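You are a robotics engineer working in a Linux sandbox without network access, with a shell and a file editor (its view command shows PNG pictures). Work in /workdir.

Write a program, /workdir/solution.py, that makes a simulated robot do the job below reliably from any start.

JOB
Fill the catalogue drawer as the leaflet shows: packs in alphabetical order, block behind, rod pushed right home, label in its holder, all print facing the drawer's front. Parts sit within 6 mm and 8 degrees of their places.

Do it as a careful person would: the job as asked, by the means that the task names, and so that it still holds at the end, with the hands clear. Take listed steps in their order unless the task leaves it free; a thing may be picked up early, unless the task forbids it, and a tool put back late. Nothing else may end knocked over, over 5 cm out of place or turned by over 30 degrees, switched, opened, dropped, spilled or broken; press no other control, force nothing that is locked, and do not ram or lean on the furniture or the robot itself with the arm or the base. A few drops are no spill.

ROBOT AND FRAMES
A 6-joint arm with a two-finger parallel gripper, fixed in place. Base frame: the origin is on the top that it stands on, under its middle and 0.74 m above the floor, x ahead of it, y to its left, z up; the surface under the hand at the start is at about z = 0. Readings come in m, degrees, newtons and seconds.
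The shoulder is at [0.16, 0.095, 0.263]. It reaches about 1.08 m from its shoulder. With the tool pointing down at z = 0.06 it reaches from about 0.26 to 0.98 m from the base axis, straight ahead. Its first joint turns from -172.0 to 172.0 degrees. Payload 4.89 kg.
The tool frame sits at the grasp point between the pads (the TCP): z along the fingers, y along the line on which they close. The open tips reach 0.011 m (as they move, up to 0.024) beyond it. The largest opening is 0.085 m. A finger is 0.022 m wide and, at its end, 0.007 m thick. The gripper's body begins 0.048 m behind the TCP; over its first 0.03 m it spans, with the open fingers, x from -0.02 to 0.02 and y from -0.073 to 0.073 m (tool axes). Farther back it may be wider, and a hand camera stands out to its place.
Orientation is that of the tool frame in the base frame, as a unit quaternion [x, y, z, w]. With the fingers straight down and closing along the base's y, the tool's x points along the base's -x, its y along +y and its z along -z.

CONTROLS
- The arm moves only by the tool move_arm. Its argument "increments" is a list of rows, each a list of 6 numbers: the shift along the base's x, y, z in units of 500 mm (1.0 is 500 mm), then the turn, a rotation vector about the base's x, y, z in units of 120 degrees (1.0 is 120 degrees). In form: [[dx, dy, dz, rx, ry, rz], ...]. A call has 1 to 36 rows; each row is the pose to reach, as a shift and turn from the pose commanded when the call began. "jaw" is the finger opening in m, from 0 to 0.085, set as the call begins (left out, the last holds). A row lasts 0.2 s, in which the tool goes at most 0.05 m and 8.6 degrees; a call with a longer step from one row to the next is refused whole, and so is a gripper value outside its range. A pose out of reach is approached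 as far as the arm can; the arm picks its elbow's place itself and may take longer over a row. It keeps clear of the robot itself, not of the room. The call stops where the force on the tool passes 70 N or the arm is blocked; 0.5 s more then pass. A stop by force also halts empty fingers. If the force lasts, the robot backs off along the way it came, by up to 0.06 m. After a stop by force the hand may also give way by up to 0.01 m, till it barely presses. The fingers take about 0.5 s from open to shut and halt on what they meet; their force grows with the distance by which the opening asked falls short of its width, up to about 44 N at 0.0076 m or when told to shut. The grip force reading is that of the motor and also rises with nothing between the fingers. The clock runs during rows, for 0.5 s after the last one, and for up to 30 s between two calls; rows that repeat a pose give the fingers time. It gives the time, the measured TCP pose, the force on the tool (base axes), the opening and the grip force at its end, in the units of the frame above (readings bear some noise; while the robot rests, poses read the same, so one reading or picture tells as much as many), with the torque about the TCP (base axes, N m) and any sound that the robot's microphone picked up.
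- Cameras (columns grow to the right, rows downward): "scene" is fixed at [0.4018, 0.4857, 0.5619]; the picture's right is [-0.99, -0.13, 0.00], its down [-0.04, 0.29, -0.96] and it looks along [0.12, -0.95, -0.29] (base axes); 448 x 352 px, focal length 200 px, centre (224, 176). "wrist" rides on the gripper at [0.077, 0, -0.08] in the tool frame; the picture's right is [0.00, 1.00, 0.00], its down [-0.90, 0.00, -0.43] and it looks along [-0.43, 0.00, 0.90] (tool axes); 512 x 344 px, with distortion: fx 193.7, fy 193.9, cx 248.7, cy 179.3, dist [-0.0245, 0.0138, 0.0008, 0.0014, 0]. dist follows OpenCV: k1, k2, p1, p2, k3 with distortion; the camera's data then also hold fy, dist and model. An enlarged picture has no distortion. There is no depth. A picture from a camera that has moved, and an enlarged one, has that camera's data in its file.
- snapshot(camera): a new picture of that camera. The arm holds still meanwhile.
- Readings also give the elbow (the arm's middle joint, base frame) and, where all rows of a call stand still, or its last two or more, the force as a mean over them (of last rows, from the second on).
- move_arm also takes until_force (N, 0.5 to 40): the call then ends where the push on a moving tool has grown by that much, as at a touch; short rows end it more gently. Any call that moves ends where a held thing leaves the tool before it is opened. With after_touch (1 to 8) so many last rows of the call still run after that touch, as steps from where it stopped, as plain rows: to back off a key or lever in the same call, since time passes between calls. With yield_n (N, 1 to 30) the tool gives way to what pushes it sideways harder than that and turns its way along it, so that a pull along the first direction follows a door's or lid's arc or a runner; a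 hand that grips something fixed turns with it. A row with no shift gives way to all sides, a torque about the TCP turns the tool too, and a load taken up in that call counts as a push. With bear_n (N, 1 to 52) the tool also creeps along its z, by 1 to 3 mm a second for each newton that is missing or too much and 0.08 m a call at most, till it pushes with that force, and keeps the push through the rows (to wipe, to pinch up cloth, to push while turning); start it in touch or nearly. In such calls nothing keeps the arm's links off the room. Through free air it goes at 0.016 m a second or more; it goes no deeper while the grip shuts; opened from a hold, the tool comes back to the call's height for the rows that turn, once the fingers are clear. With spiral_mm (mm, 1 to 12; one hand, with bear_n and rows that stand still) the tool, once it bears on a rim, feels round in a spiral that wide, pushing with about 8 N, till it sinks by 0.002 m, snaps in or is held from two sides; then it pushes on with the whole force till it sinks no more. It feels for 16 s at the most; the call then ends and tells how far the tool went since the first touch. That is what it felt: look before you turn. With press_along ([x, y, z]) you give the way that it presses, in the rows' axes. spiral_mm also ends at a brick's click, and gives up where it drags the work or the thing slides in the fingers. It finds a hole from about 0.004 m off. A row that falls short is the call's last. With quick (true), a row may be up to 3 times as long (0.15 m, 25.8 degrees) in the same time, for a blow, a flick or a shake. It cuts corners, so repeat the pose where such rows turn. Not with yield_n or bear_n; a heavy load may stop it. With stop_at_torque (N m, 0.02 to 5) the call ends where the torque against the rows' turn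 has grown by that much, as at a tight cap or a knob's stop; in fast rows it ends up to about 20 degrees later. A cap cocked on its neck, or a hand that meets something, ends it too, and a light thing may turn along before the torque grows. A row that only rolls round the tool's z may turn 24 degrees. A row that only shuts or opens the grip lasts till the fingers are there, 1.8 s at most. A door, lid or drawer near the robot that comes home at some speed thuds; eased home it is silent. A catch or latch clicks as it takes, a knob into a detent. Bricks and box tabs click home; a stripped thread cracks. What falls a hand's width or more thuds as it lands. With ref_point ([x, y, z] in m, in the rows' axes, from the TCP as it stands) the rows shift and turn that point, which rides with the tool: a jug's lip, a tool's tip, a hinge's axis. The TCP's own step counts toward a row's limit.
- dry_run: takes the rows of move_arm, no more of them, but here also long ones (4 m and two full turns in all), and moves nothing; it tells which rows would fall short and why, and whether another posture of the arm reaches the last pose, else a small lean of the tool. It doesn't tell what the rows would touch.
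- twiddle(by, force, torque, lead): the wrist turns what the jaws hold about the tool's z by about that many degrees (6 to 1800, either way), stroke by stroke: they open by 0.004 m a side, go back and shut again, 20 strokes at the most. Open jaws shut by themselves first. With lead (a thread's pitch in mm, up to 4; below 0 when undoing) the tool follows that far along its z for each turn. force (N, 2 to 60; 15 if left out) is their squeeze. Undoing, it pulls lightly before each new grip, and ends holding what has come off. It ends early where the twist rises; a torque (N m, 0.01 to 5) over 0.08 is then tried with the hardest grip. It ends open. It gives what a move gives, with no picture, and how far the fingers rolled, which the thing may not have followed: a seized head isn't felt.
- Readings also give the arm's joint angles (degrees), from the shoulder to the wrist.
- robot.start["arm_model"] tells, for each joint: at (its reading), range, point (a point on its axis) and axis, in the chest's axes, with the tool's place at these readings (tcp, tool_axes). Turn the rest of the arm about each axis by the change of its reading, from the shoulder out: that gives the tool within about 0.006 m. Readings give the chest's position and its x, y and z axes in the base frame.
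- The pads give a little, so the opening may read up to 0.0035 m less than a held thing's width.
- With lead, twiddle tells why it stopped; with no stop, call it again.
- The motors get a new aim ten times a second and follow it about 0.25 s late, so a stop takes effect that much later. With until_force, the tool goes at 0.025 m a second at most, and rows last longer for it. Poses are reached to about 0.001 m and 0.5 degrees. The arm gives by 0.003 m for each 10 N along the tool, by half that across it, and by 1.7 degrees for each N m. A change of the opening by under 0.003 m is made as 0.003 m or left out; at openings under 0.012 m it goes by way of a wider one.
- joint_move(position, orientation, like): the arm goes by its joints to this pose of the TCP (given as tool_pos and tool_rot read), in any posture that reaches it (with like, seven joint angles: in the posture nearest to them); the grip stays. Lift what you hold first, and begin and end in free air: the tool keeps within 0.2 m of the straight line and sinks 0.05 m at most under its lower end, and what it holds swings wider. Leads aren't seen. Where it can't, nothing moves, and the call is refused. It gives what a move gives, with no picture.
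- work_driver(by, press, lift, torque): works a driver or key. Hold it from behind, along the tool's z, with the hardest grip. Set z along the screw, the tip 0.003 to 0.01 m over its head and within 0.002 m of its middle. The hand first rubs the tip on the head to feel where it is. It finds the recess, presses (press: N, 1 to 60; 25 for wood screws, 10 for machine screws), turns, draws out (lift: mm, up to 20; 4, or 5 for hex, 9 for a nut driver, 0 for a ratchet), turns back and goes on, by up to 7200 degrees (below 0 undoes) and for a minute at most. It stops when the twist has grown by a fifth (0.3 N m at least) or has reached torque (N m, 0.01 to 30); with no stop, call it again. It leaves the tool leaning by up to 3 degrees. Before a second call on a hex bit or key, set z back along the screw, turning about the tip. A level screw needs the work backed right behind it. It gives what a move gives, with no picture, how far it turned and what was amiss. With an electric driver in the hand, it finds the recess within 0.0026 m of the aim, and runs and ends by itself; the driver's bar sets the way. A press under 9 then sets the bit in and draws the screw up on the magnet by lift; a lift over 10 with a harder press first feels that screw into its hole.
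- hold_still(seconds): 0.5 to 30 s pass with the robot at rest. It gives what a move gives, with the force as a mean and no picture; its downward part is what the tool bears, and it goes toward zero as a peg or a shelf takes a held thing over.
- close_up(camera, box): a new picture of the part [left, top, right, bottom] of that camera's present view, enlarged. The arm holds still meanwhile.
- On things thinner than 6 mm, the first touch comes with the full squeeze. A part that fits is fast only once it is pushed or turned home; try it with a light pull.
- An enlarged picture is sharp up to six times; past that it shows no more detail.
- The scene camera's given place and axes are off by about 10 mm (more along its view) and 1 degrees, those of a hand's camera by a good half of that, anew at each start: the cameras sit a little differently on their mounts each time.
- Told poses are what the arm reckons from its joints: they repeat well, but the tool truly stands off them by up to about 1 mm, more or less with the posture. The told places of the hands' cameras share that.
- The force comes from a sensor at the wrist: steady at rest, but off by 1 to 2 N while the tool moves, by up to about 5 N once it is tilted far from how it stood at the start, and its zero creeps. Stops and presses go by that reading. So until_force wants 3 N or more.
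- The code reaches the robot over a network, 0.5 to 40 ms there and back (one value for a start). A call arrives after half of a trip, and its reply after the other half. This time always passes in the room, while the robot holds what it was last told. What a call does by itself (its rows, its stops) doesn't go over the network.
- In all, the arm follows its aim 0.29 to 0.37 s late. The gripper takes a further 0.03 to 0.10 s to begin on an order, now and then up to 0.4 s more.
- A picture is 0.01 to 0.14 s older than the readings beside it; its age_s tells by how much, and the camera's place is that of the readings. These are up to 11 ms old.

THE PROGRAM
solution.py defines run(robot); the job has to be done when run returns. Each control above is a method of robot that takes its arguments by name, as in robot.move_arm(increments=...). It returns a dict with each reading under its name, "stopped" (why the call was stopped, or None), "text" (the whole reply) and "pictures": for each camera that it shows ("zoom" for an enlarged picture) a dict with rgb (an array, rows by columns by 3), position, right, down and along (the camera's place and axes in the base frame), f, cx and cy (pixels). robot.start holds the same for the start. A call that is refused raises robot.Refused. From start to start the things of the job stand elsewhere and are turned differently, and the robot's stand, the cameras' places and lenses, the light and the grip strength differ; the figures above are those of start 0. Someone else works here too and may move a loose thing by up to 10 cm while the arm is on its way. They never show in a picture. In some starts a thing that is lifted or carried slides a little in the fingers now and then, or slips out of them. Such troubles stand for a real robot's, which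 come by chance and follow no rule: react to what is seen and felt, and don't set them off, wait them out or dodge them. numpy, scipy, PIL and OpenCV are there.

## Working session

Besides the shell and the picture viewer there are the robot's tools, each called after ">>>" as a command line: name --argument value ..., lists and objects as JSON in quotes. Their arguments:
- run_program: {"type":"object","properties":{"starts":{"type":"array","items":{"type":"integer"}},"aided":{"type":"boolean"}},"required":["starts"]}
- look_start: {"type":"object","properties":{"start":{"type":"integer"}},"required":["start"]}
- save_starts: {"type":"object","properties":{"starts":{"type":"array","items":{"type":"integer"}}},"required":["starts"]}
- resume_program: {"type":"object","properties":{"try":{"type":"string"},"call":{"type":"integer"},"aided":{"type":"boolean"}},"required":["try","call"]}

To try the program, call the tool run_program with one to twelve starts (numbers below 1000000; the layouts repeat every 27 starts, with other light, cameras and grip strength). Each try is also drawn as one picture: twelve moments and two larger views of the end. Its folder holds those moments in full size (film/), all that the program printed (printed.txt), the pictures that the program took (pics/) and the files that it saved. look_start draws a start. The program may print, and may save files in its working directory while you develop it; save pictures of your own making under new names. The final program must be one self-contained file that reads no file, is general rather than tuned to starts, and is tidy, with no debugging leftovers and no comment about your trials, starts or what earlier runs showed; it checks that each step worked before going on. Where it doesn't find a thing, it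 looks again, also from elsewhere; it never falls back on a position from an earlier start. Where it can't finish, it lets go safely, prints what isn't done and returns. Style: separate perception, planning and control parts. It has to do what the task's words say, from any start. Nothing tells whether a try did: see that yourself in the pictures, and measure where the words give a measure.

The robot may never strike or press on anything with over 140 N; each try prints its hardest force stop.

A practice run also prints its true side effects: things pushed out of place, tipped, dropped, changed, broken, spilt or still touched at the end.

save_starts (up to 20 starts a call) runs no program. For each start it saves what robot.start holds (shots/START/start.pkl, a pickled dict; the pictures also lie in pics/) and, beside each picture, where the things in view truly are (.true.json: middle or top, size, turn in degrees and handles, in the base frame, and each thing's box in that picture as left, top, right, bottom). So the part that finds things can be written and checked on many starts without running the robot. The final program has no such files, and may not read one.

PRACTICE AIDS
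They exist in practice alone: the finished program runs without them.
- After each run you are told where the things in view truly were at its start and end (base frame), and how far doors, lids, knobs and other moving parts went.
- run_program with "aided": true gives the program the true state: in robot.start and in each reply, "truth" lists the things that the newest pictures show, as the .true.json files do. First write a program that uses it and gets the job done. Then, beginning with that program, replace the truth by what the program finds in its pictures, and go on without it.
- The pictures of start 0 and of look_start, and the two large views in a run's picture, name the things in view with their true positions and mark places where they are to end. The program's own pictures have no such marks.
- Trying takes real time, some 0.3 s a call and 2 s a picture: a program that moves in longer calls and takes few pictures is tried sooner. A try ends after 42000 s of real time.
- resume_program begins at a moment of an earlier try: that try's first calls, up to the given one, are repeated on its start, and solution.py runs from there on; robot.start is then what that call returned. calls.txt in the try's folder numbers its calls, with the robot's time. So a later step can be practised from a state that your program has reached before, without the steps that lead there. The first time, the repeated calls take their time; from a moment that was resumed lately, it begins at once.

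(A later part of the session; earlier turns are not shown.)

```bash
cd /workdir && cat src/d_plan.py
```

```text
# ============================================================================
# Planning
# ============================================================================

CRUISE = 0.115  # height at which the hand and its load pass over everything loose
OPEN = 0.085


class Kinematics:
    """Closed-form kinematics of the arm, elbow up; sizes are taken from its model."""

    def __init__(self, start):
        model = start["arm_model"]
        point = np.array(model["point"]) + start["chest position"]
        tcp = np.array(model["tcp"]) + start["chest position"]
        side = np.array(model["axis"][1])
        in_plane = np.eye(3) - np.outer(side, side)
        self.shoulder = point[0]
        self.upper = np.linalg.norm(in_plane @ (point[3] - point[1]))
        self.fore = np.linalg.norm(in_plane @ (point[4] - point[3]))
        self.offset = side @ (point[5] - point[0])
        self.wrist = abs((tcp - point[5]) @ model["axis"][5])
        self.hand = abs((tcp - point[5]) @ model["axis"][6])
        limits = np.delete(np.array(model["range"]), 2, axis=0)
        self.low = np.maximum(limits[:, 0] + 2.0, [-180, -180, 14, -180, 20, -180])
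        self.high = np.minimum(limits[:, 1] - 2.0, [180, 180, 180, 280, 160, 180])

    def joints(self, pose, strict=True):
        """Joint angles that give this tool pose; if there are none, None (strict) or the nearest."""
        centre = pose[:3, 3] - self.hand * pose[:3, 2] - self.shoulder
        radius = max(np.hypot(centre[0], centre[1]), self.offset)
        swing = bearing(centre) - np.degrees(np.arcsin(self.offset / radius))
        m = (turn("z", -swing) @ pose @ DOWN)[:3, :3]
        pitch = np.arctan2(m[0, 2], m[2, 2])
        out = np.sqrt(radius ** 2 - self.offset ** 2) - self.wrist * np.cos(pitch)
        high = centre[2] + self.wrist * np.sin(pitch)
        cosine = (out ** 2 + high ** 2 - self.upper ** 2 - self.fore ** 2) / (2 * self.upper * self.fore)
        if strict and (cosine >= 1 or radius < self.offset + 0.04):
            return None
        cosine = np.clip(cosine, -1, 1)
        elbow = np.arccos(cosine)
        lift = np.arctan2(out, high) - np.arctan2(self.fore * np.sin(elbow), self.upper + self.fore * cosine)
        angles = np.degrees([0, lift, elbow, lift + elbow - pitch, np.pi / 2 + np.arcsin(np.clip(m[1, 2], -1, 1)),
                             -np.arctan2(m[1, 0], m[1, 1])])
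        angles[0] = swing
        return angles if not strict or np.all((angles >= self.low) & (angles <= self.high)) else None

    def chain(self, angles):
        """The tool pose, and the places of the elbow and the three wrist joints."""
        swing, lift, elbow, bend, tilt, roll = angles
        at_elbow = frame(position=self.shoulder) @ turn("z", swing) @ turn("y", lift) @ shift(z=self.upper)
        first = at_elbow @ turn("y", elbow) @ shift(z=self.fore) @ turn("y", -bend)
        second = first @ shift(y=self.offset)
        third = second @ shift(x=self.wrist)
        tool = third @ turn("x", 90 - tilt) @ turn("z", -roll) @ DOWN @ shift(z=self.hand)
        return tool, np.array([link[:3, 3] for link in (at_elbow, first, second, third)])

    def pose(self, angles):
        return self.chain(angles)[0]


def hand_balls(gap):
    """Balls (x, y, z, radius) in the tool frame that outline the gripper and its camera."""
    half, tip = gap / 2 / MM, tip_reach(gap) / MM
    finger = [(11, out, up) for out in (0, 7) for up in (0, 9, 18, 28)]
    finger += [(7, 14.5, up) for up in (8, 18, 30)] + [(19.5, 3, 38), (19.5, 18, 40), (19.5, 33, 48), (19.5, 10, 55)]
    balls = [(x, side * (half + out), tip - up, 0) for wide, out, up in finger
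             for x in (-wide, 0, wide) for side in (-1, 1)]
    balls += [(0, y, -68, 23) for y in (-52, -26, 0, 26, 52)] + [(0, y, -95, 25) for y in (-48, 48)]
    balls += [(-38, 0, -88, 23), (83, 0, -92, 20), (55, 0, -112, 22)]
    return np.array(balls + [(0, 0, z, 46) for z in (-115, -150, -190)]) * MM


class Room:
    """The free space for the arm, at one finger opening and perhaps with a thing in the hand."""

    def __init__(self, world, kinematics, gap, held=None, in_hand=None, ignore=()):
        self.kinematics, self.balls = kinematics, hand_balls(gap)
        self.fingers = len(self.balls)
        if held is not None:
            load = np.c_[apply(in_hand, held.shape.points), np.abs(held.shape.radii)]
            self.balls = np.vstack([self.balls, load[::1 + len(load) // 110]])
        solids = world.solids(held, *ignore) + world.bounds()
        self.backs = np.array([inverse(pose @ frame(position=box.mean(0))) for pose, boxes in solids for box in boxes])
        self.halves = np.vstack([(boxes[:, 1] - boxes[:, 0]) / 2 for _, boxes in solids])

    def distances(self, points):
        """From each point to the nearest box."""
        beyond = np.abs(self.backs[:, :3, :3] @ points.T + self.backs[:, :3, 3:]) - self.halves[..., None]
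        return (np.sqrt((beyond.clip(0) ** 2).sum(1)) + beyond.max(1).clip(None, 0)).min(0)

    def lowest(self, pose):
        return (apply(pose, self.balls[:, :3])[:, 2] - self.balls[:, 3]).min()

    def clearance(self, pose):
        """The least gap of hand, load and arm at this tool pose; below zero if it cannot be taken."""
        angles = self.kinematics.joints(pose)
        if angles is None:
            return -1.0
        elbow, first, second, third = self.kinematics.chain(angles)[1]
        links = np.vstack([np.linspace(elbow, first, 7), second, third])
        hand, radii = apply(pose, self.balls[:, :3]), self.balls[:, 3]
        upper_arm = np.linspace(self.kinematics.shoulder, elbow, 8) + second - first
        to_self = np.linalg.norm(hand[:, None] - upper_arm, axis=2).min(1) - radii - 0.08
        return min((self.distances(hand) - radii).min(), to_self.min(),
                   self.distances(np.vstack([links, upper_arm[4:]])).min() - 0.078,
                   (hand[:, 2] - radii)[:self.fingers].min(), links[:, 2].min() - 0.09)

    def along(self, *poses):
        """The least clearance on straight lines through these poses."""
        least = min(self.clearance(pose) for pose in poses)
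        for first, second in zip(poses, poses[1:]):
            for share in np.linspace(0, 1, 2 + int(apart(first, second)[0] / 0.012))[1:-1]:
                if least < 0:
                    return least
                least = min(least, self.clearance(blend(first, second, share)))
        return least

    def way_out(self, pose, margin=MM):
        """Poses that lead from this one up to cruising height, or None."""
        if self.clearance(pose) < margin:
            return None
        rise = max(CRUISE + 0.006 - self.lowest(pose), 0.02)
        outward = unit((pose[:3, 3] - self.kinematics.shoulder) * (1, 1, 0))
        backward = -pose[:3, 2] * (1, 1, 0)
        for first, aside in ((0, rise * backward), (0, 0 * outward), (0, -0.08 * outward), (0, 0.08 * outward),
                             (0.7, 0.08 * outward), (0.7, 0.15 * outward), (0.7, 0.15 * backward)):
            offsets = [0.015 * UP, 0.025 * UP + first * aside] if first else [0.015 * UP]
            way = [frame(position=offset) @ pose for offset in (*offsets, rise * UP + aside)]
            if self.clearance(way[-1]) > 0.008 and self.along(pose, *way) >= margin:
                return way
        return None

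    def route(self, start, goal):
        """Poses of a free way between two poses at cruising height, or None."""
        ends = [self.kinematics.joints(start, strict=False), self.kinematics.joints(goal)]
        if ends[1] is None:
            return None
        slack = [(pose, min(self.clearance(pose), self.lowest(pose) - CRUISE + 0.02) - 3 * MM) for pose in (start, goal)]

        def free(pose):
            margin = min(0.015, *(gap + 0.1 * apart(pose, end)[0] for end, gap in slack))
            return min(self.clearance(pose), self.lowest(pose) - CRUISE + 0.02) > margin

        def leg(first, second):
            poses = [self.kinematics.pose(angles) for angles in
                     np.linspace(first, second, 3 + int(np.abs((second - first) * (1, 1, 1, 0.5, 0.5, 0.3)).max() / 1.5))]
            return poses if all(free(pose) for pose in poses[::5] + poses) else None

        def detours():
            yield []
            for height in (0.04, 0.1, 0.2):
                yield [self.kinematics.joints(shift(z=height) @ self.kinematics.pose(np.mean(ends, axis=0)))]
                yield [self.kinematics.joints(shift(z=height) @ pose) for pose in (start, goal)]
            tucked = [np.array([end[0], 5, 88, 93, 90, end[5]]) for end in ends]
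            yield tucked
            generator = np.random.default_rng(0)
            for _ in range(150):
                yield [end + (high - end) * generator.uniform(-0.2, 1.2, 6) + generator.normal(0, 6, 6)
                       for end, high in zip(ends, tucked)]

        for vias in detours():
            if all(via is not None for via in vias):
                stops = [ends[0], *vias, ends[1]]
                legs = list(itertools.takewhile(bool, map(leg, stops, stops[1:])))
                if len(legs) == len(vias) + 1:
                    return [pose for poses in legs for pose in poses[1:]]
        return None


class Grip:
    """A way to hold a thing: the tool's pose on it, and the width between the pads.

    The fingers come down tilted about their closing line and rolled about the thing's length.
    A flat thing rocks into line with rolled pads as they shut.
    """

    def __init__(self, seat, width, depth, tilt=0, roll=0, spare=0.016, cost=0.0, flat=True):
        tool = turn("y", tilt) @ DOWN @ shift(z=depth - tip_reach(width))
        self.approach = seat @ turn("x", roll) @ tool
        self.hold = seat @ tool if flat else self.approach
        self.width, self.opening = width, min(width + spare, OPEN)
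        self.cost = cost + abs(tilt) / 15 + abs(roll) / (3 if flat else 15) + (spare < 0.012)


def sides(x, z, headings=(0, 180)):
    """Seats for a grip at a point of a thing, with the camera on either side."""
    return [shift(x, 0, z) @ turn("z", heading) for heading in headings]


def pack_grips():
    return [Grip(seat, PACK_THICKNESS, (12 - abs(tilt) / 10) * MM, tilt, roll, spare + abs(roll) * 0.5 * MM)
            for seat in sides(0, PACK_HEIGHT) for tilt in (0, 10, -10, 20, -20, 30, -30)
            for roll in (0, 6, -6, 12, -12, 18, -18, 24, -24) for spare in (0.018, 0.008)]


def block_grips():
    return [Grip(seat, width, 15 * MM, tilt, roll, cost=cost)
            for headings, width, cost in (((0, 180), 18 * MM, 0), ((90, 270), 32 * MM, 1))
            for seat in sides(0, BLOCK_HEIGHT, headings) for tilt in (0, 12, -12, 24, -24) for roll in (0, 8, -8)]


def label_grips():
    return [Grip(seat, 2 * MM, (10 - abs(tilt) / 10) * MM, tilt, roll)
            for seat in sides(0, LABEL_HEIGHT) for tilt in (0, 10, -10, 20, -20, 30, -30) for roll in (0, 4, -4, 8, -8)]


def rod_grips():
    """For threading: near the middle, with the camera over the point."""
    return [Grip(*sides(x, 0, [180]), 5 * MM, 3.3 * MM + deeper - abs(tilt) * 0.2 * MM, tilt, roll, flat=False,
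                 cost=-200 * deeper)
            for x, tilt in ((0, 0), (-0.008, 10)) for roll in (0, 12, -12, 24, -24) for deeper in (0, 4 * MM)]


def rod_carrying_grips():
    return [Grip(seat, 5 * MM, depth, tilt, roll, flat=False, cost=10 * abs(x + 0.04) - 300 * depth)
            for x in (-0.04, -0.02, 0, 0.02, 0.04) for seat in sides(x, 0) for depth in (0, 2 * MM, 6 * MM)
            for tilt in (0, 15, -15, 30, -30, 45, -45) for roll in (0, 15, -15, 30, -30, 45, -45)]


def drawer_grips():
    return [Grip(seat @ shift(y=9 * MM * seat[0, 0]), INNER_FRONT, depth, tilt, cost=20 * abs(x) - 100 * depth)
            for x in (-0.05, 0.05) for seat in sides(x, FRONT_HEIGHT)
            for depth in (0.03, 0.011) for tilt in (0, 15, -15, 30, -30)]


def slot(rank):
    """Where the pack of this rank, or after them the block, stands in the drawer."""
    return shift(0, INNER_FRONT + (12.8 + 24.8 * rank) * MM, FLOOR)


def rod_at(inserted):
    """The rod in the drawer's frame, with this length of it past the front's face."""
    return shift(0, inserted - ROD_HALF, HOLE_HEIGHT) @ turn("z", 90)


ROD_TRAVEL = 2 * ROD_HALF - KNOB_LENGTH
LABEL_PLACE = shift(0, HOLDER_MIDDLE, HOLDER_SEAT)


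def pack_course(rank):
    """A pack goes in leaning back on its heel, which leaves room for the finger before it."""
    heel = shift(y=PACK_THICKNESS / 2)
    leaning = slot(rank) @ heel @ turn("x", -12) @ inverse(heel)
    return [shift(0, back, up) @ leaning for back, up in ((0.008, CRUISE), (0.005, 0.003), (0, 0.003), (0, 0.001))]


def block_course():
    """The block comes down over the back wall, which is lower than the packs, and then moves up to them."""
    return [shift(0, back, up) @ slot(5) for back, up in ((0.006, CRUISE), (0.006, 0.06), (0.0008, 0.057), (0.0008, 0.001))]


def rod_course():
    return [shift(z=CRUISE - 0.003) @ rod_at(-0.03), rod_at(-0.03), rod_at(-0.004), rod_at(0.047)]


def label_course():
    return [shift(z=up) @ LABEL_PLACE for up in (0.058, 0.035, 0.0125)]


def push_course(heading):
    """Tool poses that push the knob with the shut fingertips' edge.

    The edge rises as the hanging rod levels out, and the hand leans back to pass under the pull.
    """
    edge = shift(y=-11 * MM) @ turn("z", heading) @ DOWN @ shift(z=-tip_reach(0))
    return [shift(0, inserted - 2 * ROD_HALF, height) @ turn("x", lean) @ edge for inserted, height, lean in
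            ((0.035, 0.009, 8), (0.047, 0.009, 8), (0.07, 0.013, 12), (0.11, 0.016, 19), (0.15, 0.0165, 25),
             (ROD_TRAVEL - 0.003, 0.0165, 25))]


class Planner:
    """Chooses views, grips and places that the arm can take."""

    def __init__(self, world, kinematics):
        self.world, self.kinematics = world, kinematics

    def room(self, gap, held=None, in_hand=None, ignore=()):
        return Room(self.world, self.kinematics, gap, held, in_hand, ignore)

    def travel(self, start, goal):
        """A measure of how far the joints turn."""
        first, second = self.kinematics.joints(start, strict=False), self.kinematics.joints(goal)
        return np.inf if second is None else np.abs(second - first) @ (1, 1, 1, 1, 1, 0.5) / 200

    def lookout(self, heading):
        """A high pose from which the camera overlooks the table in this direction."""
        return (shift(*self.kinematics.shoulder[:2]) @ turn("z", heading) @ shift(0.46, 0, 0.46)
                @ turn("y", -9) @ turn("z", -90) @ DOWN @ turn("y", 8))

    def view(self, room, start, mount, target, screens, wanted=UP, distance=0.27, heading=None):
        """A tool pose from which the camera sees the target, as nearly as may be from the wanted side."""
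        options = []
        ways = [unit(wanted), UP] + [(turn("z", round_) @ turn("y", lean))[:3, 2]
                                     for lean in (15, 30, 45) for round_ in range(0, 360, 30)]
        for way, extra in itertools.product(ways, (0, 0.06, 0.14)):
            eye = target + way * (distance + extra)
            if hidden(target[None], eye, screens)[0]:
                continue
            tipped = from_twist(np.r_[eye, unit(np.cross(UP, way)) * np.arccos(min(way[2], 1))])
            for spin in range(0, 360, 30):
                pose = tipped @ turn("z", spin) @ DOWN @ turn("y", 8) @ frame(position=-mount[:3, 3])
                cost = 6 * np.linalg.norm(way - ways[0]) + 10 * extra
                cost += self.travel(start, pose) + (0 if heading is None else abs(wrap(spin - heading)) / 30)
                options.append((cost, pose))
        for _, pose in sorted(options, key=lambda option: option[0]):
            if room.lowest(pose) > CRUISE and room.clearance(pose) > 0.02:
                return pose
        raise Setback("there is no place to look from")

    def pick(self, thing, pose, grip):
        """The ways (empty, loaded) out from this grip on the thing at this pose, or None."""
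        tool = pose @ grip.approach
        if self.kinematics.joints(tool) is None:
            return None
        empty = self.room(grip.opening, ignore=[thing]).way_out(tool)
        if empty is None:
            return None
        raised = shift(z=0.012) @ tool
        loaded = self.room(grip.width, thing, inverse(grip.hold)).way_out(raised, -2 * MM)
        return loaded and (empty, [raised, *loaded])

    def delivers(self, thing, grip, course, ignore=()):
        """Whether the thing, held so, can follow its course in the drawer's frame."""
        world = self.world
        poses = [world.drawer.pose @ step @ grip.hold for step in course]
        room = self.room(grip.width, thing, inverse(grip.hold), [world.drawer, *world.filed, *ignore])
        return (room.along(*poses) > 0.004 and
                self.room(grip.width, ignore=[thing, *ignore]).clearance(poses[-1]) > -2 * MM)

    def choose_grip(self, start, thing, pose, grips, serves):
        """The handiest grip that can be taken at this pose and that serves the purpose, or None."""
        for grip in sorted(grips, key=lambda grip: grip.cost + self.travel(start, pose @ grip.approach)):
            if self.pick(thing, pose, grip) and serves(grip):
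                return grip
        return None

    def push(self, ignore=()):
        """The course in the drawer's frame by which the rod can be pushed home, or None."""
        world = self.world
        room = self.room(0, ignore=[world.rod, *ignore])
        for heading in (-90, 90):
            poses = [world.drawer.pose @ step for step in push_course(heading)]
            if room.along(*poses) > 2 * MM and room.way_out(poses[0]):
                return push_course(heading)
        return None

    def drawer_is_handy(self):
        """Whether every part can be put in where the drawer now stands."""
        world = self.world
        gone = [*world.packs, world.block, world.rod]
        errands = [(world.rod, rod_grips, rod_course()), (world.label, label_grips, label_course()),
                   (world.packs[0], pack_grips, pack_course(0)), (world.packs[4], pack_grips, pack_course(4)),
                   (world.block, block_grips, block_course())]
        return all(any(self.delivers(thing, grip, course, gone) for grip in plain_grips(grips))
                   for thing, grips, course in errands if thing not in world.filed) and bool(self.push(gone))

    def spots(self, thing, stance, margin):
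        """Free poses on the table for the thing, the least move first; all lie among the other things."""
        others = self.room(0, ignore=[thing])
        known = [other.middle[:2] for other in self.world.things if other.pose is not None]
        hull = cv2.convexHull(np.float32(known))
        centred = shift(*-apply(stance, thing.shape.middle)[:2]) @ stance
        outline = apply(centred, thing.shape.points[::1 + len(thing.shape.points) // 120])
        facing = thing.pose @ inverse(stance)
        steps = itertools.product(np.arange(-12, 13) * 0.03, np.arange(-12, 13) * 0.03, range(-180, 180, 15))
        for x, y, angle in sorted(steps, key=lambda step: np.hypot(*step[:2]) + abs(step[2]) / 1000):
            place = thing.middle[:2] + (x, y)
            if cv2.pointPolygonTest(hull, tuple(place), True) > -0.02:
                spot = shift(*place) @ turn("z", bearing(facing[:3, 0]) + angle)
                if others.distances(apply(spot, outline)).min() > margin:
                    yield spot @ centred


@functools.cache
def plain_grips(grips):
    return sorted(grips(), key=lambda grip: grip.cost)[:4]
```

```bash
cd /workdir && cat src/e_control.py src/f_job.py
```

```text
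# ============================================================================
# Control
# ============================================================================

def paced(poses, speed):
    """Rows that run through the poses, in runs short enough for one call that start and end gently."""
    lengths = np.array([apart(*pair) for pair in zip(poses, poses[1:])]) / (0.2 * speed, 7.5)
    clock = np.r_[0, np.cumsum(lengths.max(1) + 1e-9)]
    runs = int(max(clock[-1] / 32, lengths[:, 1].sum() / 21)) + 1
    count = int(np.ceil(clock[-1] / runs)) + 2
    paces = np.minimum(np.minimum(np.arange(1, count + 1), np.arange(count, 0, -1)), 3)
    for run_ in range(runs):
        places = np.interp((run_ + np.cumsum(paces) / paces.sum()) * clock[-1] / runs, clock, range(len(poses)))
        yield [blend(poses[int(place)], poses[min(int(place) + 1, len(poses) - 1)], place % 1) for place in places]


class Arm:
    """Sends the robot its moves, and keeps the pose last commanded and the last readings."""

    def __init__(self, robot, planner):
        self.robot, self.planner = robot, planner
        self.held = self.in_hand = self.grip = None
        self.read(robot.start)
        self.aim = self.pose

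    def read(self, reply):
        self.pose = frame(Rotation.from_quat(reply["tool_rot"]).as_matrix(), reply["tool_pos"])
        self.gap, self.force = reply["finger_gap"], np.array(reply["force"])
        if self.held:
            self.held.pose = self.pose @ self.in_hand

    def send(self, rows, **options):
        """One call of the robot. Returns why it was stopped, or None."""
        back = self.aim[:3, :3].T
        reply = self.robot.move_arm(increments=[
            [*((row[:3, 3] - self.aim[:3, 3]) / 0.5).tolist(),
             *(Rotation.from_matrix(row[:3, :3] @ back).as_rotvec(degrees=True) / 120).tolist()] for row in rows],
            **options)
        self.read(reply)
        if reply["stopped"] and "measured" in reply["stopped"]:
            self.aim = self.pose
        elif reply["stopped"]:
            passed = [blend(first, second, share) for first, second in zip([self.aim, *rows], rows)
                      for share in np.linspace(0, 1, 12)]
            self.aim = min(passed, key=lambda pose: apart(pose, self.pose)[0])
        else:
            self.aim = rows[-1]
        distance, angle = apart(self.aim, self.pose)
        if distance > 3 * MM or angle > 2:
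            self.aim = self.pose
            return reply["stopped"] or "the arm fell short"
        return reply["stopped"]

    def follow(self, legs, speed, **options):
        """Runs through each leg, a list of poses, without a halt. Returns why it was stopped, or None."""
        calls, last = [[]], self.aim
        for leg in legs:
            for rows in paced([last, *leg], speed):
                if calls[-1] and (len(calls[-1]) + len(rows) > 36 or apart(calls[-1][0], rows[-1])[1] > 60):
                    calls.append([])
                calls[-1] += rows
            last = leg[-1]
        for rows in calls:
            stopped = self.send(rows, **options)
            if self.held and self.gap < 0.45 * self.grip.width:
                name, self.held = self.held.name, None
                raise Setback(f"the {name} slipped out of the fingers")
            if stopped:
                return stopped
        return None

    def move(self, poses, speed=0.22, **options):
        """Along straight lines from pose to pose."""
        stopped = self.follow([[pose] for pose in poses], speed, **options)
        if stopped:
            raise Setback(stopped)

    def feel(self, poses, force=5, speed=0.025):
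        """Moves slowly. Returns whether something was touched on the way."""
        return bool(self.follow([[pose] for pose in poses], speed, until_force=force))

    def set_jaw(self, opening):
        self.send([self.aim] * 3, jaw=float(np.clip(opening, 0, OPEN)))

    def room(self):
        return self.planner.room(self.gap, self.held, self.in_hand)

    def rise(self):
        """Up to cruising height."""
        room = self.room()
        lack = CRUISE - room.lowest(self.aim)
        if lack > 0.004:
            margin = min(room.clearance(self.aim), 0) - 2 * MM
            self.move(room.way_out(self.aim, margin) or [shift(z=lack) @ self.aim], 0.1)

    def spread(self):
        """Opens empty fingers fully, clear of the table, so that they leave the view free."""
        if not self.held and self.gap < OPEN - 0.005:
            self.rise()
            self.set_jaw(OPEN)

    def go(self, pose):
        """By a free way to a pose at cruising height."""
        self.rise()
        route = self.room().route(self.aim, pose)
        if route is None:
            raise Setback("the arm finds no free way")
        stopped = self.follow([route], 0.22)
        if stopped:
            raise Setback(stopped)
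        if len(route) > 6:
            self.aim = blend(self.aim, self.pose, 0.25)

    def settle(self, pose, point, backing):
        """Brings a point of the tool frame closely to its place, coming from the backing side each time."""
        aim = pose
        for _ in range(5):
            self.move([frame(position=backing) @ aim, aim], 0.02)
            miss = apply(pose, point) - apply(self.pose, point)
            miss -= unit(backing) * (miss @ unit(backing))
            if np.linalg.norm(miss) < 0.3 * MM:
                break
            aim = frame(position=0.9 * miss) @ aim


class Scout:
    """Points the hand camera at things and keeps their poses in the world up to date."""

    def __init__(self, robot, world, planner, arm):
        self.robot, self.world, self.planner, self.arm = robot, world, planner, arm
        self.lens = Lens(robot.start["pictures"]["wrist"], arm.pose)
        self.wide = []

    def shoot(self, points=None):
        """The camera's whole view, or a close-up that holds these points."""
        if points is None:
            picture = self.robot.snapshot(camera="wrist")["pictures"]["wrist"]
        else:
            box = self.lens.window(self.arm.pose, points)
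            picture = self.robot.close_up(camera="wrist", box=box)["pictures"]["zoom"]
        shot = Shot(picture, self.lens, self.arm.pose, self.arm.gap)
        self.lens.mounts.append(inverse(shot.tool) @ shot.told)
        return shot

    def face(self, thing, pose, focus=None, **wishes):
        """A close-up of the thing, thought to have this pose, from a place chosen for it."""
        self.arm.spread()
        target = apply(pose, thing.shape.middle if focus is None else focus)
        target[2] = max(target[2], 0.025)
        screens = self.world.solids(self.arm.held, *self.world.with_(thing))
        self.arm.go(self.planner.view(self.arm.room(), self.arm.aim, self.lens.mount, target, screens, **wishes))
        return self.shoot(apply(pose, thing.shape.corners))

    def sweep(self, offset=0):
        """Wide pictures of the whole table."""
        headings = np.arange(-78, 79 - offset, 26) + offset
        self.wide = []
        for heading in headings[::-1] if self.arm.pose[1, 3] > 0 else headings:
            self.arm.go(self.planner.lookout(heading))
            self.wide.append(self.shoot())

    def survey(self):
        """Calibrates the camera and finds everything."""
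        world = self.world
        self.sweep()
        self.lens.learn_table(self.wide)
        self.fingers = self.shoot(apply(self.arm.pose, [(0, y, z) for y in (-0.062, 0.062) for z in (-0.02, 0.012)]))
        calibrate_on_fingers(self.fingers)
        for thing in (world.drawer, world.leaflet, *world.packs, world.block):
            thing.pose = next(iter(find(self.wide, thing, world, thing.stances)), None)
        self.locate(world.drawer)
        self.calibrate()
        for thing in (world.rest, world.rod, world.stand, world.label):
            self.seek(thing)

    def calibrate(self):
        drawer = self.world.drawer
        heading = bearing(-self.arm.pose[:3, 0])
        shots = [self.face(drawer, drawer.pose, heading=heading + spin, distance=distance)
                 for spin, distance in ((0, 0.21), (100, 0.4), (180, 0.21), (280, 0.4))]
        drawer.pose, = calibrate_on_things(self.fingers, [(drawer.shape, drawer.pose, self.world.solids(drawer), shots)])

    def accept(self, thing, shot, found):
        """Takes the best of the found poses for the thing's own, if the shot bears it out."""
        found = [entry for entry in found if entry[0] > thing.enough and self.world.is_plausible(thing, entry[1])]
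        if not found:
            return False
        _, pose, pivot = found[0]
        spreads = [0.003, 0.003, 0.0001, 0.0005, 0.0005, 0.03]
        self.world.put(thing, refine([shot], thing.shape, pose, pivot, spreads, self.world.solids(thing)))
        return True

    def track(self, thing, shot=None):
        """Looks from here whether the thing is still about where it was; if so, updates its pose."""
        shot = shot or self.shoot(apply(thing.pose, thing.shape.corners))
        pivot = level_pivot(thing.shape, thing.pose)
        seeds = [(thing.pose @ pivot @ turn("z", half) @ inverse(pivot), pivot) for half in thing.half_turns]
        return self.accept(thing, shot, search([shot], thing.shape, seeds, on_table(0.014, 8), self.world.solids(thing)))

    def seek(self, thing, stances=None):
        """Looks closely at each place where the wide pictures may show the thing."""
        world, stances = self.world, stances or thing.stances
        thing.pose = None
        likely = find(self.wide, thing, world, stances)[:4]
        if thing.holder and thing.holder.pose is not None:
            likely.insert(0, thing.holder.pose @ thing.stances[0])
        for pose in likely:
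            shot = self.face(thing, pose)
            found = search_round([shot], thing.shape, apply(pose, thing.shape.middle), stances, world.solids(thing))
            if self.accept(thing, shot, found):
                return True
        return False

    def locate(self, thing):
        """Finds the thing: where it was, else nearby, else anywhere on the table."""
        if thing.pose is not None:
            if self.track(thing, self.face(thing, thing.pose)):
                return
            self.wide = [self.shoot()]
        for offset in (13, 0, None):
            if self.seek(thing, thing.stances + thing.fallen):
                return
            if offset is not None:
                self.sweep(offset)
        raise Setback(f"the {thing.name} is not to be found")

    def check_hand(self):
        """Measures how the held thing sits between the pads."""
        arm, thing = self.arm, self.arm.held
        pose, pivot = arm.pose @ arm.in_hand, inverse(arm.in_hand) @ shift(z=0.018)
        points = apply(arm.in_hand, thing.shape.points)
        shot = self.shoot(apply(arm.pose, points[points[:, 0] > -0.02]))
        score, pose, _ = search([shot], thing.shape, [(pose, pivot)], [0.008, 0, 0.008, 0, 0.15, 0])[0]
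        pose = refine([shot], thing.shape, pose, pivot, [0.002, 0.0005, 0.002, 0.005, 0.02, 0.005])
        arm.in_hand = inverse(arm.pose) @ pose
        thing.pose = pose

    def check_print(self):
        """Sets the label's pose so that its printed side is where it is seen."""
        label = self.world.label
        for side in (-1, 1):
            shot = self.face(label, label.pose, wanted=label.pose[:3, :3] @ (0, side * 0.55, 1), distance=0.25)
            eye = unit(apply(inverse(label.pose), shot.eye[:3, 3]))
            if not self.track(label, shot):
                break
            if abs(eye[1]) > 0.12 and stripe_shows(shot, label.pose):
                label.pose = label.pose @ turn("z", 180 * (eye[1] > 0))
                return
        raise Setback("the label's print is not to be seen")

    def in_drawer(self, thing, place, spans, wanted):
        """Where the thing is against its place in the drawer, as a pose, or None if it is not near there."""
        drawer = self.world.drawer
        thing.pose = None
        whole = self.face(drawer, drawer.pose, wanted=drawer.pose[:3, :3] @ wanted, focus=apply(place, thing.shape.middle))
        thing.pose = drawer.pose @ place
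        if not self.track(drawer, whole):
            raise Setback("the drawer has been moved")
        expected, solids = drawer.pose @ place, self.world.solids(thing)
        shot = self.shoot(apply(expected, thing.shape.corners))
        pivot = level_pivot(thing.shape, expected)
        seeds = [(expected @ turn("z", half), level_pivot(thing.shape, expected @ turn("z", half))) for half in thing.half_turns]
        score, pose, pivot = search([shot], thing.shape, seeds, spans, solids)[0]
        pose = refine([shot], thing.shape, pose, pivot, np.array(spans) / 3 + 1e-4, solids)
        log('in_drawer', thing.name, round(score, 2), tw(inverse(expected) @ pose), tr(thing.name), tr('drawer')); draw(shot, [(thing.shape, pose)], 'in', solids)
        if score < 0.3:
            return None
        thing.pose = pose
        return inverse(expected) @ pose


# ============================================================================
# The job
# ============================================================================

class Job:
    def __init__(self, robot):
        self.world = World()
        self.planner = Planner(self.world, Kinematics(robot.start))
        self.arm = Arm(robot, self.planner)
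        self.scout = Scout(robot, self.world, self.planner, self.arm)

    # Handling

    def take(self, thing, grips, serves):
        """Picks the thing up. Returns False if none of the grips that serve can be taken."""
        arm, planner = self.arm, self.planner
        for _ in range(4):
            grip = planner.choose_grip(arm.aim, thing, thing.pose, grips, serves)
            if grip is None:
                return False
            planned = thing.pose
            arm.spread()
            arm.go(planner.pick(thing, planned, grip)[0][-1])
            if not self.scout.track(thing):
                raise Setback(f"the {thing.name} has been moved")
            ways = planner.pick(thing, thing.pose, grip)
            if ways and apart(planned, thing.pose)[1] < 20:
                break
        else:
            raise Setback(f"the {thing.name} cannot be reached")
        empty, loaded = ways
        arm.move(empty[-1:], jaw=grip.opening)
        if arm.feel([*empty[::-1], thing.pose @ grip.approach]):
            raise Setback(f"the fingers met something on the way to the {thing.name}")
        arm.set_jaw(0)
        log('gripped', thing.name, arm.gap, arm.force)
        if not max(0.45 * grip.width, grip.width - 4 * MM) < arm.gap < grip.width + 4 * MM:
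            arm.set_jaw(grip.opening)
            raise Setback(f"the fingers missed the {thing.name}")
        arm.held, arm.grip, arm.in_hand = thing, grip, inverse(grip.hold)
        arm.move(loaded, 0.08)
        return True

    def let_go(self, opening):
        self.arm.held = None
        self.arm.set_jaw(opening)

    def set_down(self, spot):
        arm, thing = self.arm, self.arm.held
        empty, loaded = self.planner.pick(thing, spot, arm.grip)
        arm.go(loaded[-1])
        self.scout.check_hand()
        arm.feel([*loaded[::-1], spot @ inverse(arm.in_hand)])
        self.let_go(arm.grip.opening)
        self.world.put(thing, spot)
        arm.move(empty, 0.08)

    def relocate(self, thing, stance, grips, suits):
        """Carries the thing to the nearest free spot that suits."""
        planner = self.planner
        takeable = [grip for grip in sorted(grips, key=lambda grip: grip.cost) if planner.pick(thing, thing.pose, grip)][:6]
        for spot in planner.spots(thing, stance, 0.02) if takeable else ():
            if suits(spot) and self.take(thing, takeable, lambda grip: planner.pick(thing, spot, grip)):
                return self.set_down(spot)
        raise Setback(f"the {thing.name} cannot be brought to a better place")

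    def bring(self, thing, grips, course):
        """Holds the thing over the start of its course; returns the tool poses for the course."""
        arm, drawer = self.arm, self.world.drawer
        serves = lambda grip: self.planner.delivers(thing, grip, course)
        if arm.held is not thing and not self.take(thing, grips, serves):
            self.relocate(thing, thing.stances[-1], rod_carrying_grips(), lambda spot: self.planner.choose_grip(arm.aim, thing, spot, [g for g in grips if g.cost<0.1], serves))
            self.take(thing, grips, serves)
        arm.go(drawer.pose @ course[0] @ inverse(arm.in_hand))
        return self.line_up(course)

    def line_up(self, course):
        drawer = self.world.drawer
        self.scout.check_hand()
        if not self.scout.track(drawer):
            raise Setback("the drawer has been moved")
        return [drawer.pose @ step @ inverse(self.arm.in_hand) for step in course]

    # Steps

    def make_drawer_handy(self):
        drawer = self.world.drawer

        def suits(spot):
            before = drawer.pose
            self.world.put(drawer, spot)
            handy = self.planner.drawer_is_handy()
            self.world.put(drawer, before)
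            return handy

        if not suits(drawer.pose):
            self.relocate(drawer, np.eye(4), drawer_grips(), suits)

    def stand_in_drawer(self, thing, grips, course, place):
        arm = self.arm
        poses = self.bring(thing, grips, course)
        if arm.feel(poses) and apart(arm.pose, poses[-1])[0] > 4 * MM:
            raise Setback(f"the {thing.name} met something on its way in")
        log('placed', arm.force, apart(arm.pose, poses[-1]))
        self.let_go(arm.grip.width + 4 * MM)
        thing.pose = self.world.drawer.pose @ place
        arm.move([arm.aim @ shift(z=-0.035)], 0.03)
        self.world.filed.append(thing)
        self.scout.in_drawer(thing, place, [0.004, 0.008, 0.003, 0, 0, 0.06], UP)

    def thread_rod(self):
        arm, rod, drawer = self.arm, self.world.rod, self.world.drawer
        course = rod_course()
        if arm.feel(self.bring(rod, rod_grips(), course)[:2]):
            raise Setback("the rod met something before the drawer")
        poses = self.line_up(course)
        arm.settle(poses[2], apply(arm.in_hand, (ROD_HALF, 0, 0)), -4 * MM * drawer.pose[:3, 1])
        log('settled', tw(inverse(drawer.pose @ course[2]) @ rod.pose))
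        if arm.feel([frame(position=poses[3][:3, 3] - poses[2][:3, 3]) @ arm.aim], 4, 0.008):
            raise Setback("the rod does not go in")
        log('threaded', tw(inverse(drawer.pose @ course[3]) @ rod.pose), arm.force)
        self.let_go(0.012)
        arm.move([shift(z=0.03) @ arm.aim @ shift(x=-0.01)], 0.03)
        self.scout.in_drawer(rod, course[3], [0.01, 0.003, 0.004, 0, 0.06, 0.04], (0.5, -0.3, 1))

    def push_rod(self):
        arm, rod, drawer = self.arm, self.world.rod, self.world.drawer
        poses = [drawer.pose @ step for step in self.planner.push()]
        way = self.planner.room(0, ignore=[rod]).way_out(poses[0])
        arm.go(way[-1])
        self.scout.track(drawer)
        poses = [drawer.pose @ step for step in self.planner.push()]
        arm.set_jaw(0)
        arm.feel([*way[::-1], poses[0]])
        log('push', arm.feel(poses[1:], 4), arm.force)
        for _ in range(5):
            log('home', arm.feel([frame(position=0.0015 * drawer.pose[:3, 1]) @ arm.aim], 5, 0.004), arm.force)
        arm.move([frame(position=-0.015 * drawer.pose[:3, 1]) @ arm.aim], 0.03)
        rod.pose = drawer.pose @ rod_at(ROD_TRAVEL)
        self.scout.in_drawer(rod, rod_at(ROD_TRAVEL), [0.01, 0.002, 0, 0, 0, 0], (0.7, -0.7, 1))
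        self.world.filed.append(rod)

    def insert_label(self):
        arm, label, drawer = self.arm, self.world.label, self.world.drawer
        course = label_course()
        self.scout.check_print()
        arm.feel(self.bring(label, label_grips(), course)[:2])
        poses = self.line_up(course)
        arm.settle(poses[1], arm.in_hand[:3, 3], 3 * MM * UP)
        log('settled', tw(inverse(drawer.pose @ course[1]) @ label.pose))
        if arm.feel([frame(position=poses[2][:3, 3] - poses[1][:3, 3]) @ arm.aim], 3, 0.005):
            raise Setback("the label does not go in")
        log('inserted', tw(inverse(drawer.pose @ course[2]) @ label.pose), arm.force)
        self.let_go(0.012)
        arm.move([shift(z=0.02) @ arm.aim], 0.03)
        self.scout.in_drawer(label, LABEL_PLACE, [0.002, 0, 0.012, 0, 0.05, 0], (0, -0.7, 1))
        self.world.filed.append(label)

    def run(self):
        world = self.world
        self.scout.survey()
        self.make_drawer_handy()
        for rank, pack in enumerate(world.packs):
            self.stand_in_drawer(pack, pack_grips(), pack_course(rank), slot(rank))
        self.stand_in_drawer(world.block, block_grips(), block_course(), slot(5))
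        self.thread_rod()
        self.push_rod()
        self.insert_label()


def run(robot):
    Job(robot).run()
```

```bash
cd /workdir && cat dev/hooks.py dev/x_main.py dev/x_resume.py dev/lib.py dev/build.sh dev/mont.py; ls runs | tail -20
```

```text
# ---- development hooks
import pickle,time,sys
np.set_printoptions(precision=2,suppress=True,linewidth=200)
NAMES={'drawer':'oak catalogue drawer','block':'follower block','rod':'brass card rod','rod rest':'rod rest','label':'drawer label','label stand':'slotted label stand','leaflet':'catalogue leaflet',**{f'{c} pack':f'{c} card pack' for c in PACK_COLOURS}}
DEV=dict(n=0,calls=0,truth={},log=None,clock=0)
def tw(P): x=to_twist(P);return np.r_[x[:3]*1000,np.degrees(x[3:])]
def log(*a):
    if DEV['log'] is None: DEV['log']=open('log.txt','w')
    print(f"[{DEV['calls']} {DEV['clock']:.0f}]",*a,file=DEV['log'],flush=True)
def tr(name):
    t=DEV['truth'].get(NAMES[name]);return '' if t is None else f"T{np.array(t['centre'])*1000} y{t['yaw']} t{t['tilt']}"
def draw(shot,items,tag,solids=()):
    im=cv2.resize(np.clip(shot.rgb,0,255).astype('u1'),None,fx=2,fy=2,interpolation=cv2.INTER_CUBIC)
    for shape,pose in items:
        a=Aspect(shot,shape,pose,solids)
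        for u in (shot.project(apply(pose,a.points))+.5)*2-.5: cv2.circle(im,tuple(np.round(u*16).astype(int)),14,(0,255,0),-1,cv2.LINE_AA,4)
    cv2.imwrite(f"v{DEV['calls']:03d}_{tag.replace(' ','_')}.jpg",im[...,::-1])
class Spy:
    def __init__(s,r):
        s.r=r;s.start=r.start;s.Refused=r.Refused
        for t in r.start.get('truth') or []: DEV['truth'][t['name']]=t
    def __getattr__(s,n):
        def f(**k):
            r=getattr(s.r,n)(**k);DEV['calls']+=1;DEV['clock']=r.get('clock',DEV['clock']);DEV['reply']=r
            for t in r.get('truth') or []: DEV['truth'][t['name']]=t
            if r.get('stopped'): log('STOP',r['stopped'],r.get('force'),r.get('tool_pos'),r.get('finger_gap'))
            for l in r['text'].split('\n'):
                if any(w in l.lower() for w in('sound','heard','thud','click')): log('SOUND',l)
            return r
        return f
def wrap_(cls,name,after=None,before=None):
    old=getattr(cls,name)
    def f(s,*a,**k):
        b=before(s,*a,**k) if before else None
        r=old(s,*a,**k)
        if after: after(s,r,b,*a,**k)
        return r
    setattr(cls,name,f)
def _shot(s,r,b,*a,**k):
    DEV['shot']=r;p=list(DEV['reply']['pictures'].values())[0]
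    pickle.dump(dict(pic=p,tool=r.tool,gap=s.arm.gap,offset=s.lens.offset,tone=s.lens.table_tone,poses={t.name:t.pose for t in s.world.things},in_hand=s.arm.in_hand,held=s.arm.held and s.arm.held.name,truth=DEV['reply'].get('truth')),open(f"s{DEV['calls']:03d}.pkl",'wb'))
wrap_(Scout,'shoot',_shot)
def _acc(s,r,b,thing,shot,found):
    P=thing.pose if r else found[0][1]
    log('accept' if r else 'REJECT',thing.name,np.array([f[0] for f in found]),apply(P,thing.shape.middle)*1000,round(bearing(P[:3,0]),1),tr(thing.name));draw(shot,[(thing.shape,P)],thing.name+('' if r else '_no'),s.world.solids(thing))
wrap_(Scout,'accept',_acc)
def _hand(s,r,b,*a):
    log('hand',s.arm.held.name,tw(inverse(b)@s.arm.in_hand),'gap',s.arm.gap,'F',s.arm.force,apply(s.arm.pose@s.arm.in_hand,s.arm.held.shape.middle)*1000,tr(s.arm.held.name));draw(DEV['shot'],[(s.arm.held.shape,s.arm.pose@s.arm.in_hand)],'hand')
wrap_(Scout,'check_hand',_hand,lambda s,*a:s.arm.in_hand)
_si=Setback.__init__
def _sb(s,*a): _si(s,*a);log('SETBACK',*a)
Setback.__init__=_sb
_run=run
def run(robot):
    t0=time.time()
    try: _run(Spy(robot))
    finally: log('END real',round(time.time()-t0),'cpu',round(time.process_time()))
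def resumed(robot,run,pk,filed):
    robot=Spy(robot);k=int(run.split('start')[1])
    d=pickle.load(open(f'/workdir/runs/{run}/s{pk:03d}.pkl','rb'));import glob
    first=pickle.load(open(sorted(glob.glob(f'/workdir/runs/{run}/s*.pkl'))[0],'rb'))
    robot.start={**pickle.load(open(f'/workdir/shots/{k%27}/start.pkl','rb')),**robot.start,'pictures':{'wrist':first['pic']}}
    J=Job(robot);J.scout.lens.mounts=[inverse(first['tool'])@Lens.told_pose(first['pic'])];J.scout.lens.offset=d['offset'];J.scout.lens.table_tone=d['tone'];W=J.world
    for t in W.things: t.pose=d['poses'][t.name]
    W.filed=[*W.packs,W.block,W.rod,W.label][:filed]
    return J
import pickle,glob,re,time,os,json
def source(parts):
    return ''.join(open(f).read() for f in sorted(glob.glob('/workdir/src/[%s]_*.py'%parts)))
src=source(os.environ.get('PARTS','abcd'))
if '#MAT#' in src: src=src.replace('#MAT#','\n'.join(f'"{m}":((0,0,0),(1,1,1)),' for m in 'table red yellow green blue purple cards paper walnut brass front oak brown kraft'.split()))
exec(src)
np.set_printoptions(precision=2,suppress=True,linewidth=200)
NAMES={'drawer':'oak catalogue drawer','block':'follower block','rod':'brass card rod','rod rest':'rod rest','label':'drawer label','label stand':'slotted label stand','leaflet':'catalogue leaflet',**{f'{c} pack':f'{c} card pack' for c in PACK_COLOURS}}
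def true_pose(th,TR):
    t=TR.get(NAMES.get(th.name))
    if t is None: return None
    P=shift(*t['centre'][:2])@turn('z',t['yaw'])
    if th.name=='drawer': return P@shift(y=-.0777)
    if th.name=='leaflet': P=P@shift(y=-.096)
    if th.name=='rod': return P@turn('z',90)@th.stances[t['centre'][2]<.01]
    return P@th.stances[0]
def load(run):
    d=pickle.load(open(run+'/data.pkl','rb'));TR={}
    for x in d:
        for t in x['truth']: TR[t['name']]=t
    lens=Lens(d[1]['pic'],d[1]['tool']);S=[]
    for x in d[1:]:
        s=Shot(x['pic'],lens,x['tool'],x['gap']);s.tag=x['tag'];S.append(s);lens.mounts.append(inverse(s.tool)@s.told)
    lens.learn_table([s for s in S if s.tag=='sweep'])
    return lens,S,TR
def tw(P): x=to_twist(P);return np.r_[x[:3]*1000,np.degrees(x[3:])]
def draw(shot,items,solids=(),k=1):
    im=cv2.resize(np.clip(shot.rgb,0,255).astype('u1'),None,fx=k,fy=k,interpolation=cv2.INTER_CUBIC)
    for shape,pose in items:
        if pose is None: continue
        a=Aspect(shot,shape,pose,solids)
        for u in (shot.project(apply(pose,a.points))+.5)*k-.5: cv2.circle(im,tuple(np.round(u*16).astype(int)),8,(0,255,0),-1,cv2.LINE_AA,4)
    return im
def save(T,cols,name='/workdir/pics/m.png'):
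    h=max(t.shape[0] for t in T);w=max(t.shape[1] for t in T)
    T=[np.pad(t,((0,h-t.shape[0]),(0,w-t.shape[1]),(0,0))) for t in T];T+=[T[0]*0]*(-len(T)%cols)
    cv2.imwrite(name,np.vstack([np.hstack(T[i:i+cols]) for i in range(0,len(T),cols)])[...,::-1])
RUNS=['/workdir/runs/007_start0']+[os.path.dirname(f) for f in sorted(glob.glob('/workdir/runs/009*/data.pkl'))]
def layout(k):
    TR={}
    for f in glob.glob(f'/workdir/shots/{k}/pics/*.true.json'):
        j=json.load(open(f))
        for t in (j if isinstance(j,list) else j['things']): TR[t['name']]=t
    return TR
def shot_of(f,late=None):
    d=pickle.load(open(f,'rb'));lens=Lens(pickle.load(open(sorted(glob.glob(os.path.dirname(f)+'/s*.pkl'))[0],'rb'))['pic'],d['tool'])
    e=pickle.load(open(late or sorted(glob.glob(os.path.dirname(f)+'/s*.pkl'))[-1],'rb'));lens.offset=e['offset'];lens.table_tone=e['tone']
    W=World()
    for t in W.things: t.pose=d['poses'].get(t.name)
    s=Shot(d['pic'],lens,d['tool'],d['gap']);s.d=d
    return s,W
#!/bin/bash
# build.sh [extra files]: no argument gives the clean program
cd /workdir; cat src/[a-z]_*.py "$@" > solution.py; python -c "import ast;ast.parse(open('solution.py').read())"
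import sys,numpy as np
from PIL import Image
# mont.py out cols rot scale files...
out,cols,rot,sc=sys.argv[1],int(sys.argv[2]),int(sys.argv[3]),float(sys.argv[4]); F=sys.argv[5:]
from PIL import ImageDraw
I=[Image.open(f).convert('RGB').rotate(rot,expand=True) for f in F]
I=[i.resize((int(i.width*sc),int(i.height*sc)),Image.LANCZOS) for i in I]
w=max(i.width for i in I);h=max(i.height for i in I)
M=Image.new('RGB',(w*cols,h*((len(I)+cols-1)//cols)))
for k,i in enumerate(I):
    ImageDraw.Draw(i).text((2,2),F[k].split('/')[-1][:-4],fill=(255,0,255))
    M.paste(i,(k%cols*w,k//cols*h))
M.save(out)
009_start1
009_start10
009_start12
009_start14
009_start17
009_start2
009_start21
009_start3
009_start4
009_start5
009_start7
009_start8
010_start4
011_start4
012_start4
013_start2
013_start21
014_start2
014_start21
015_start21
```

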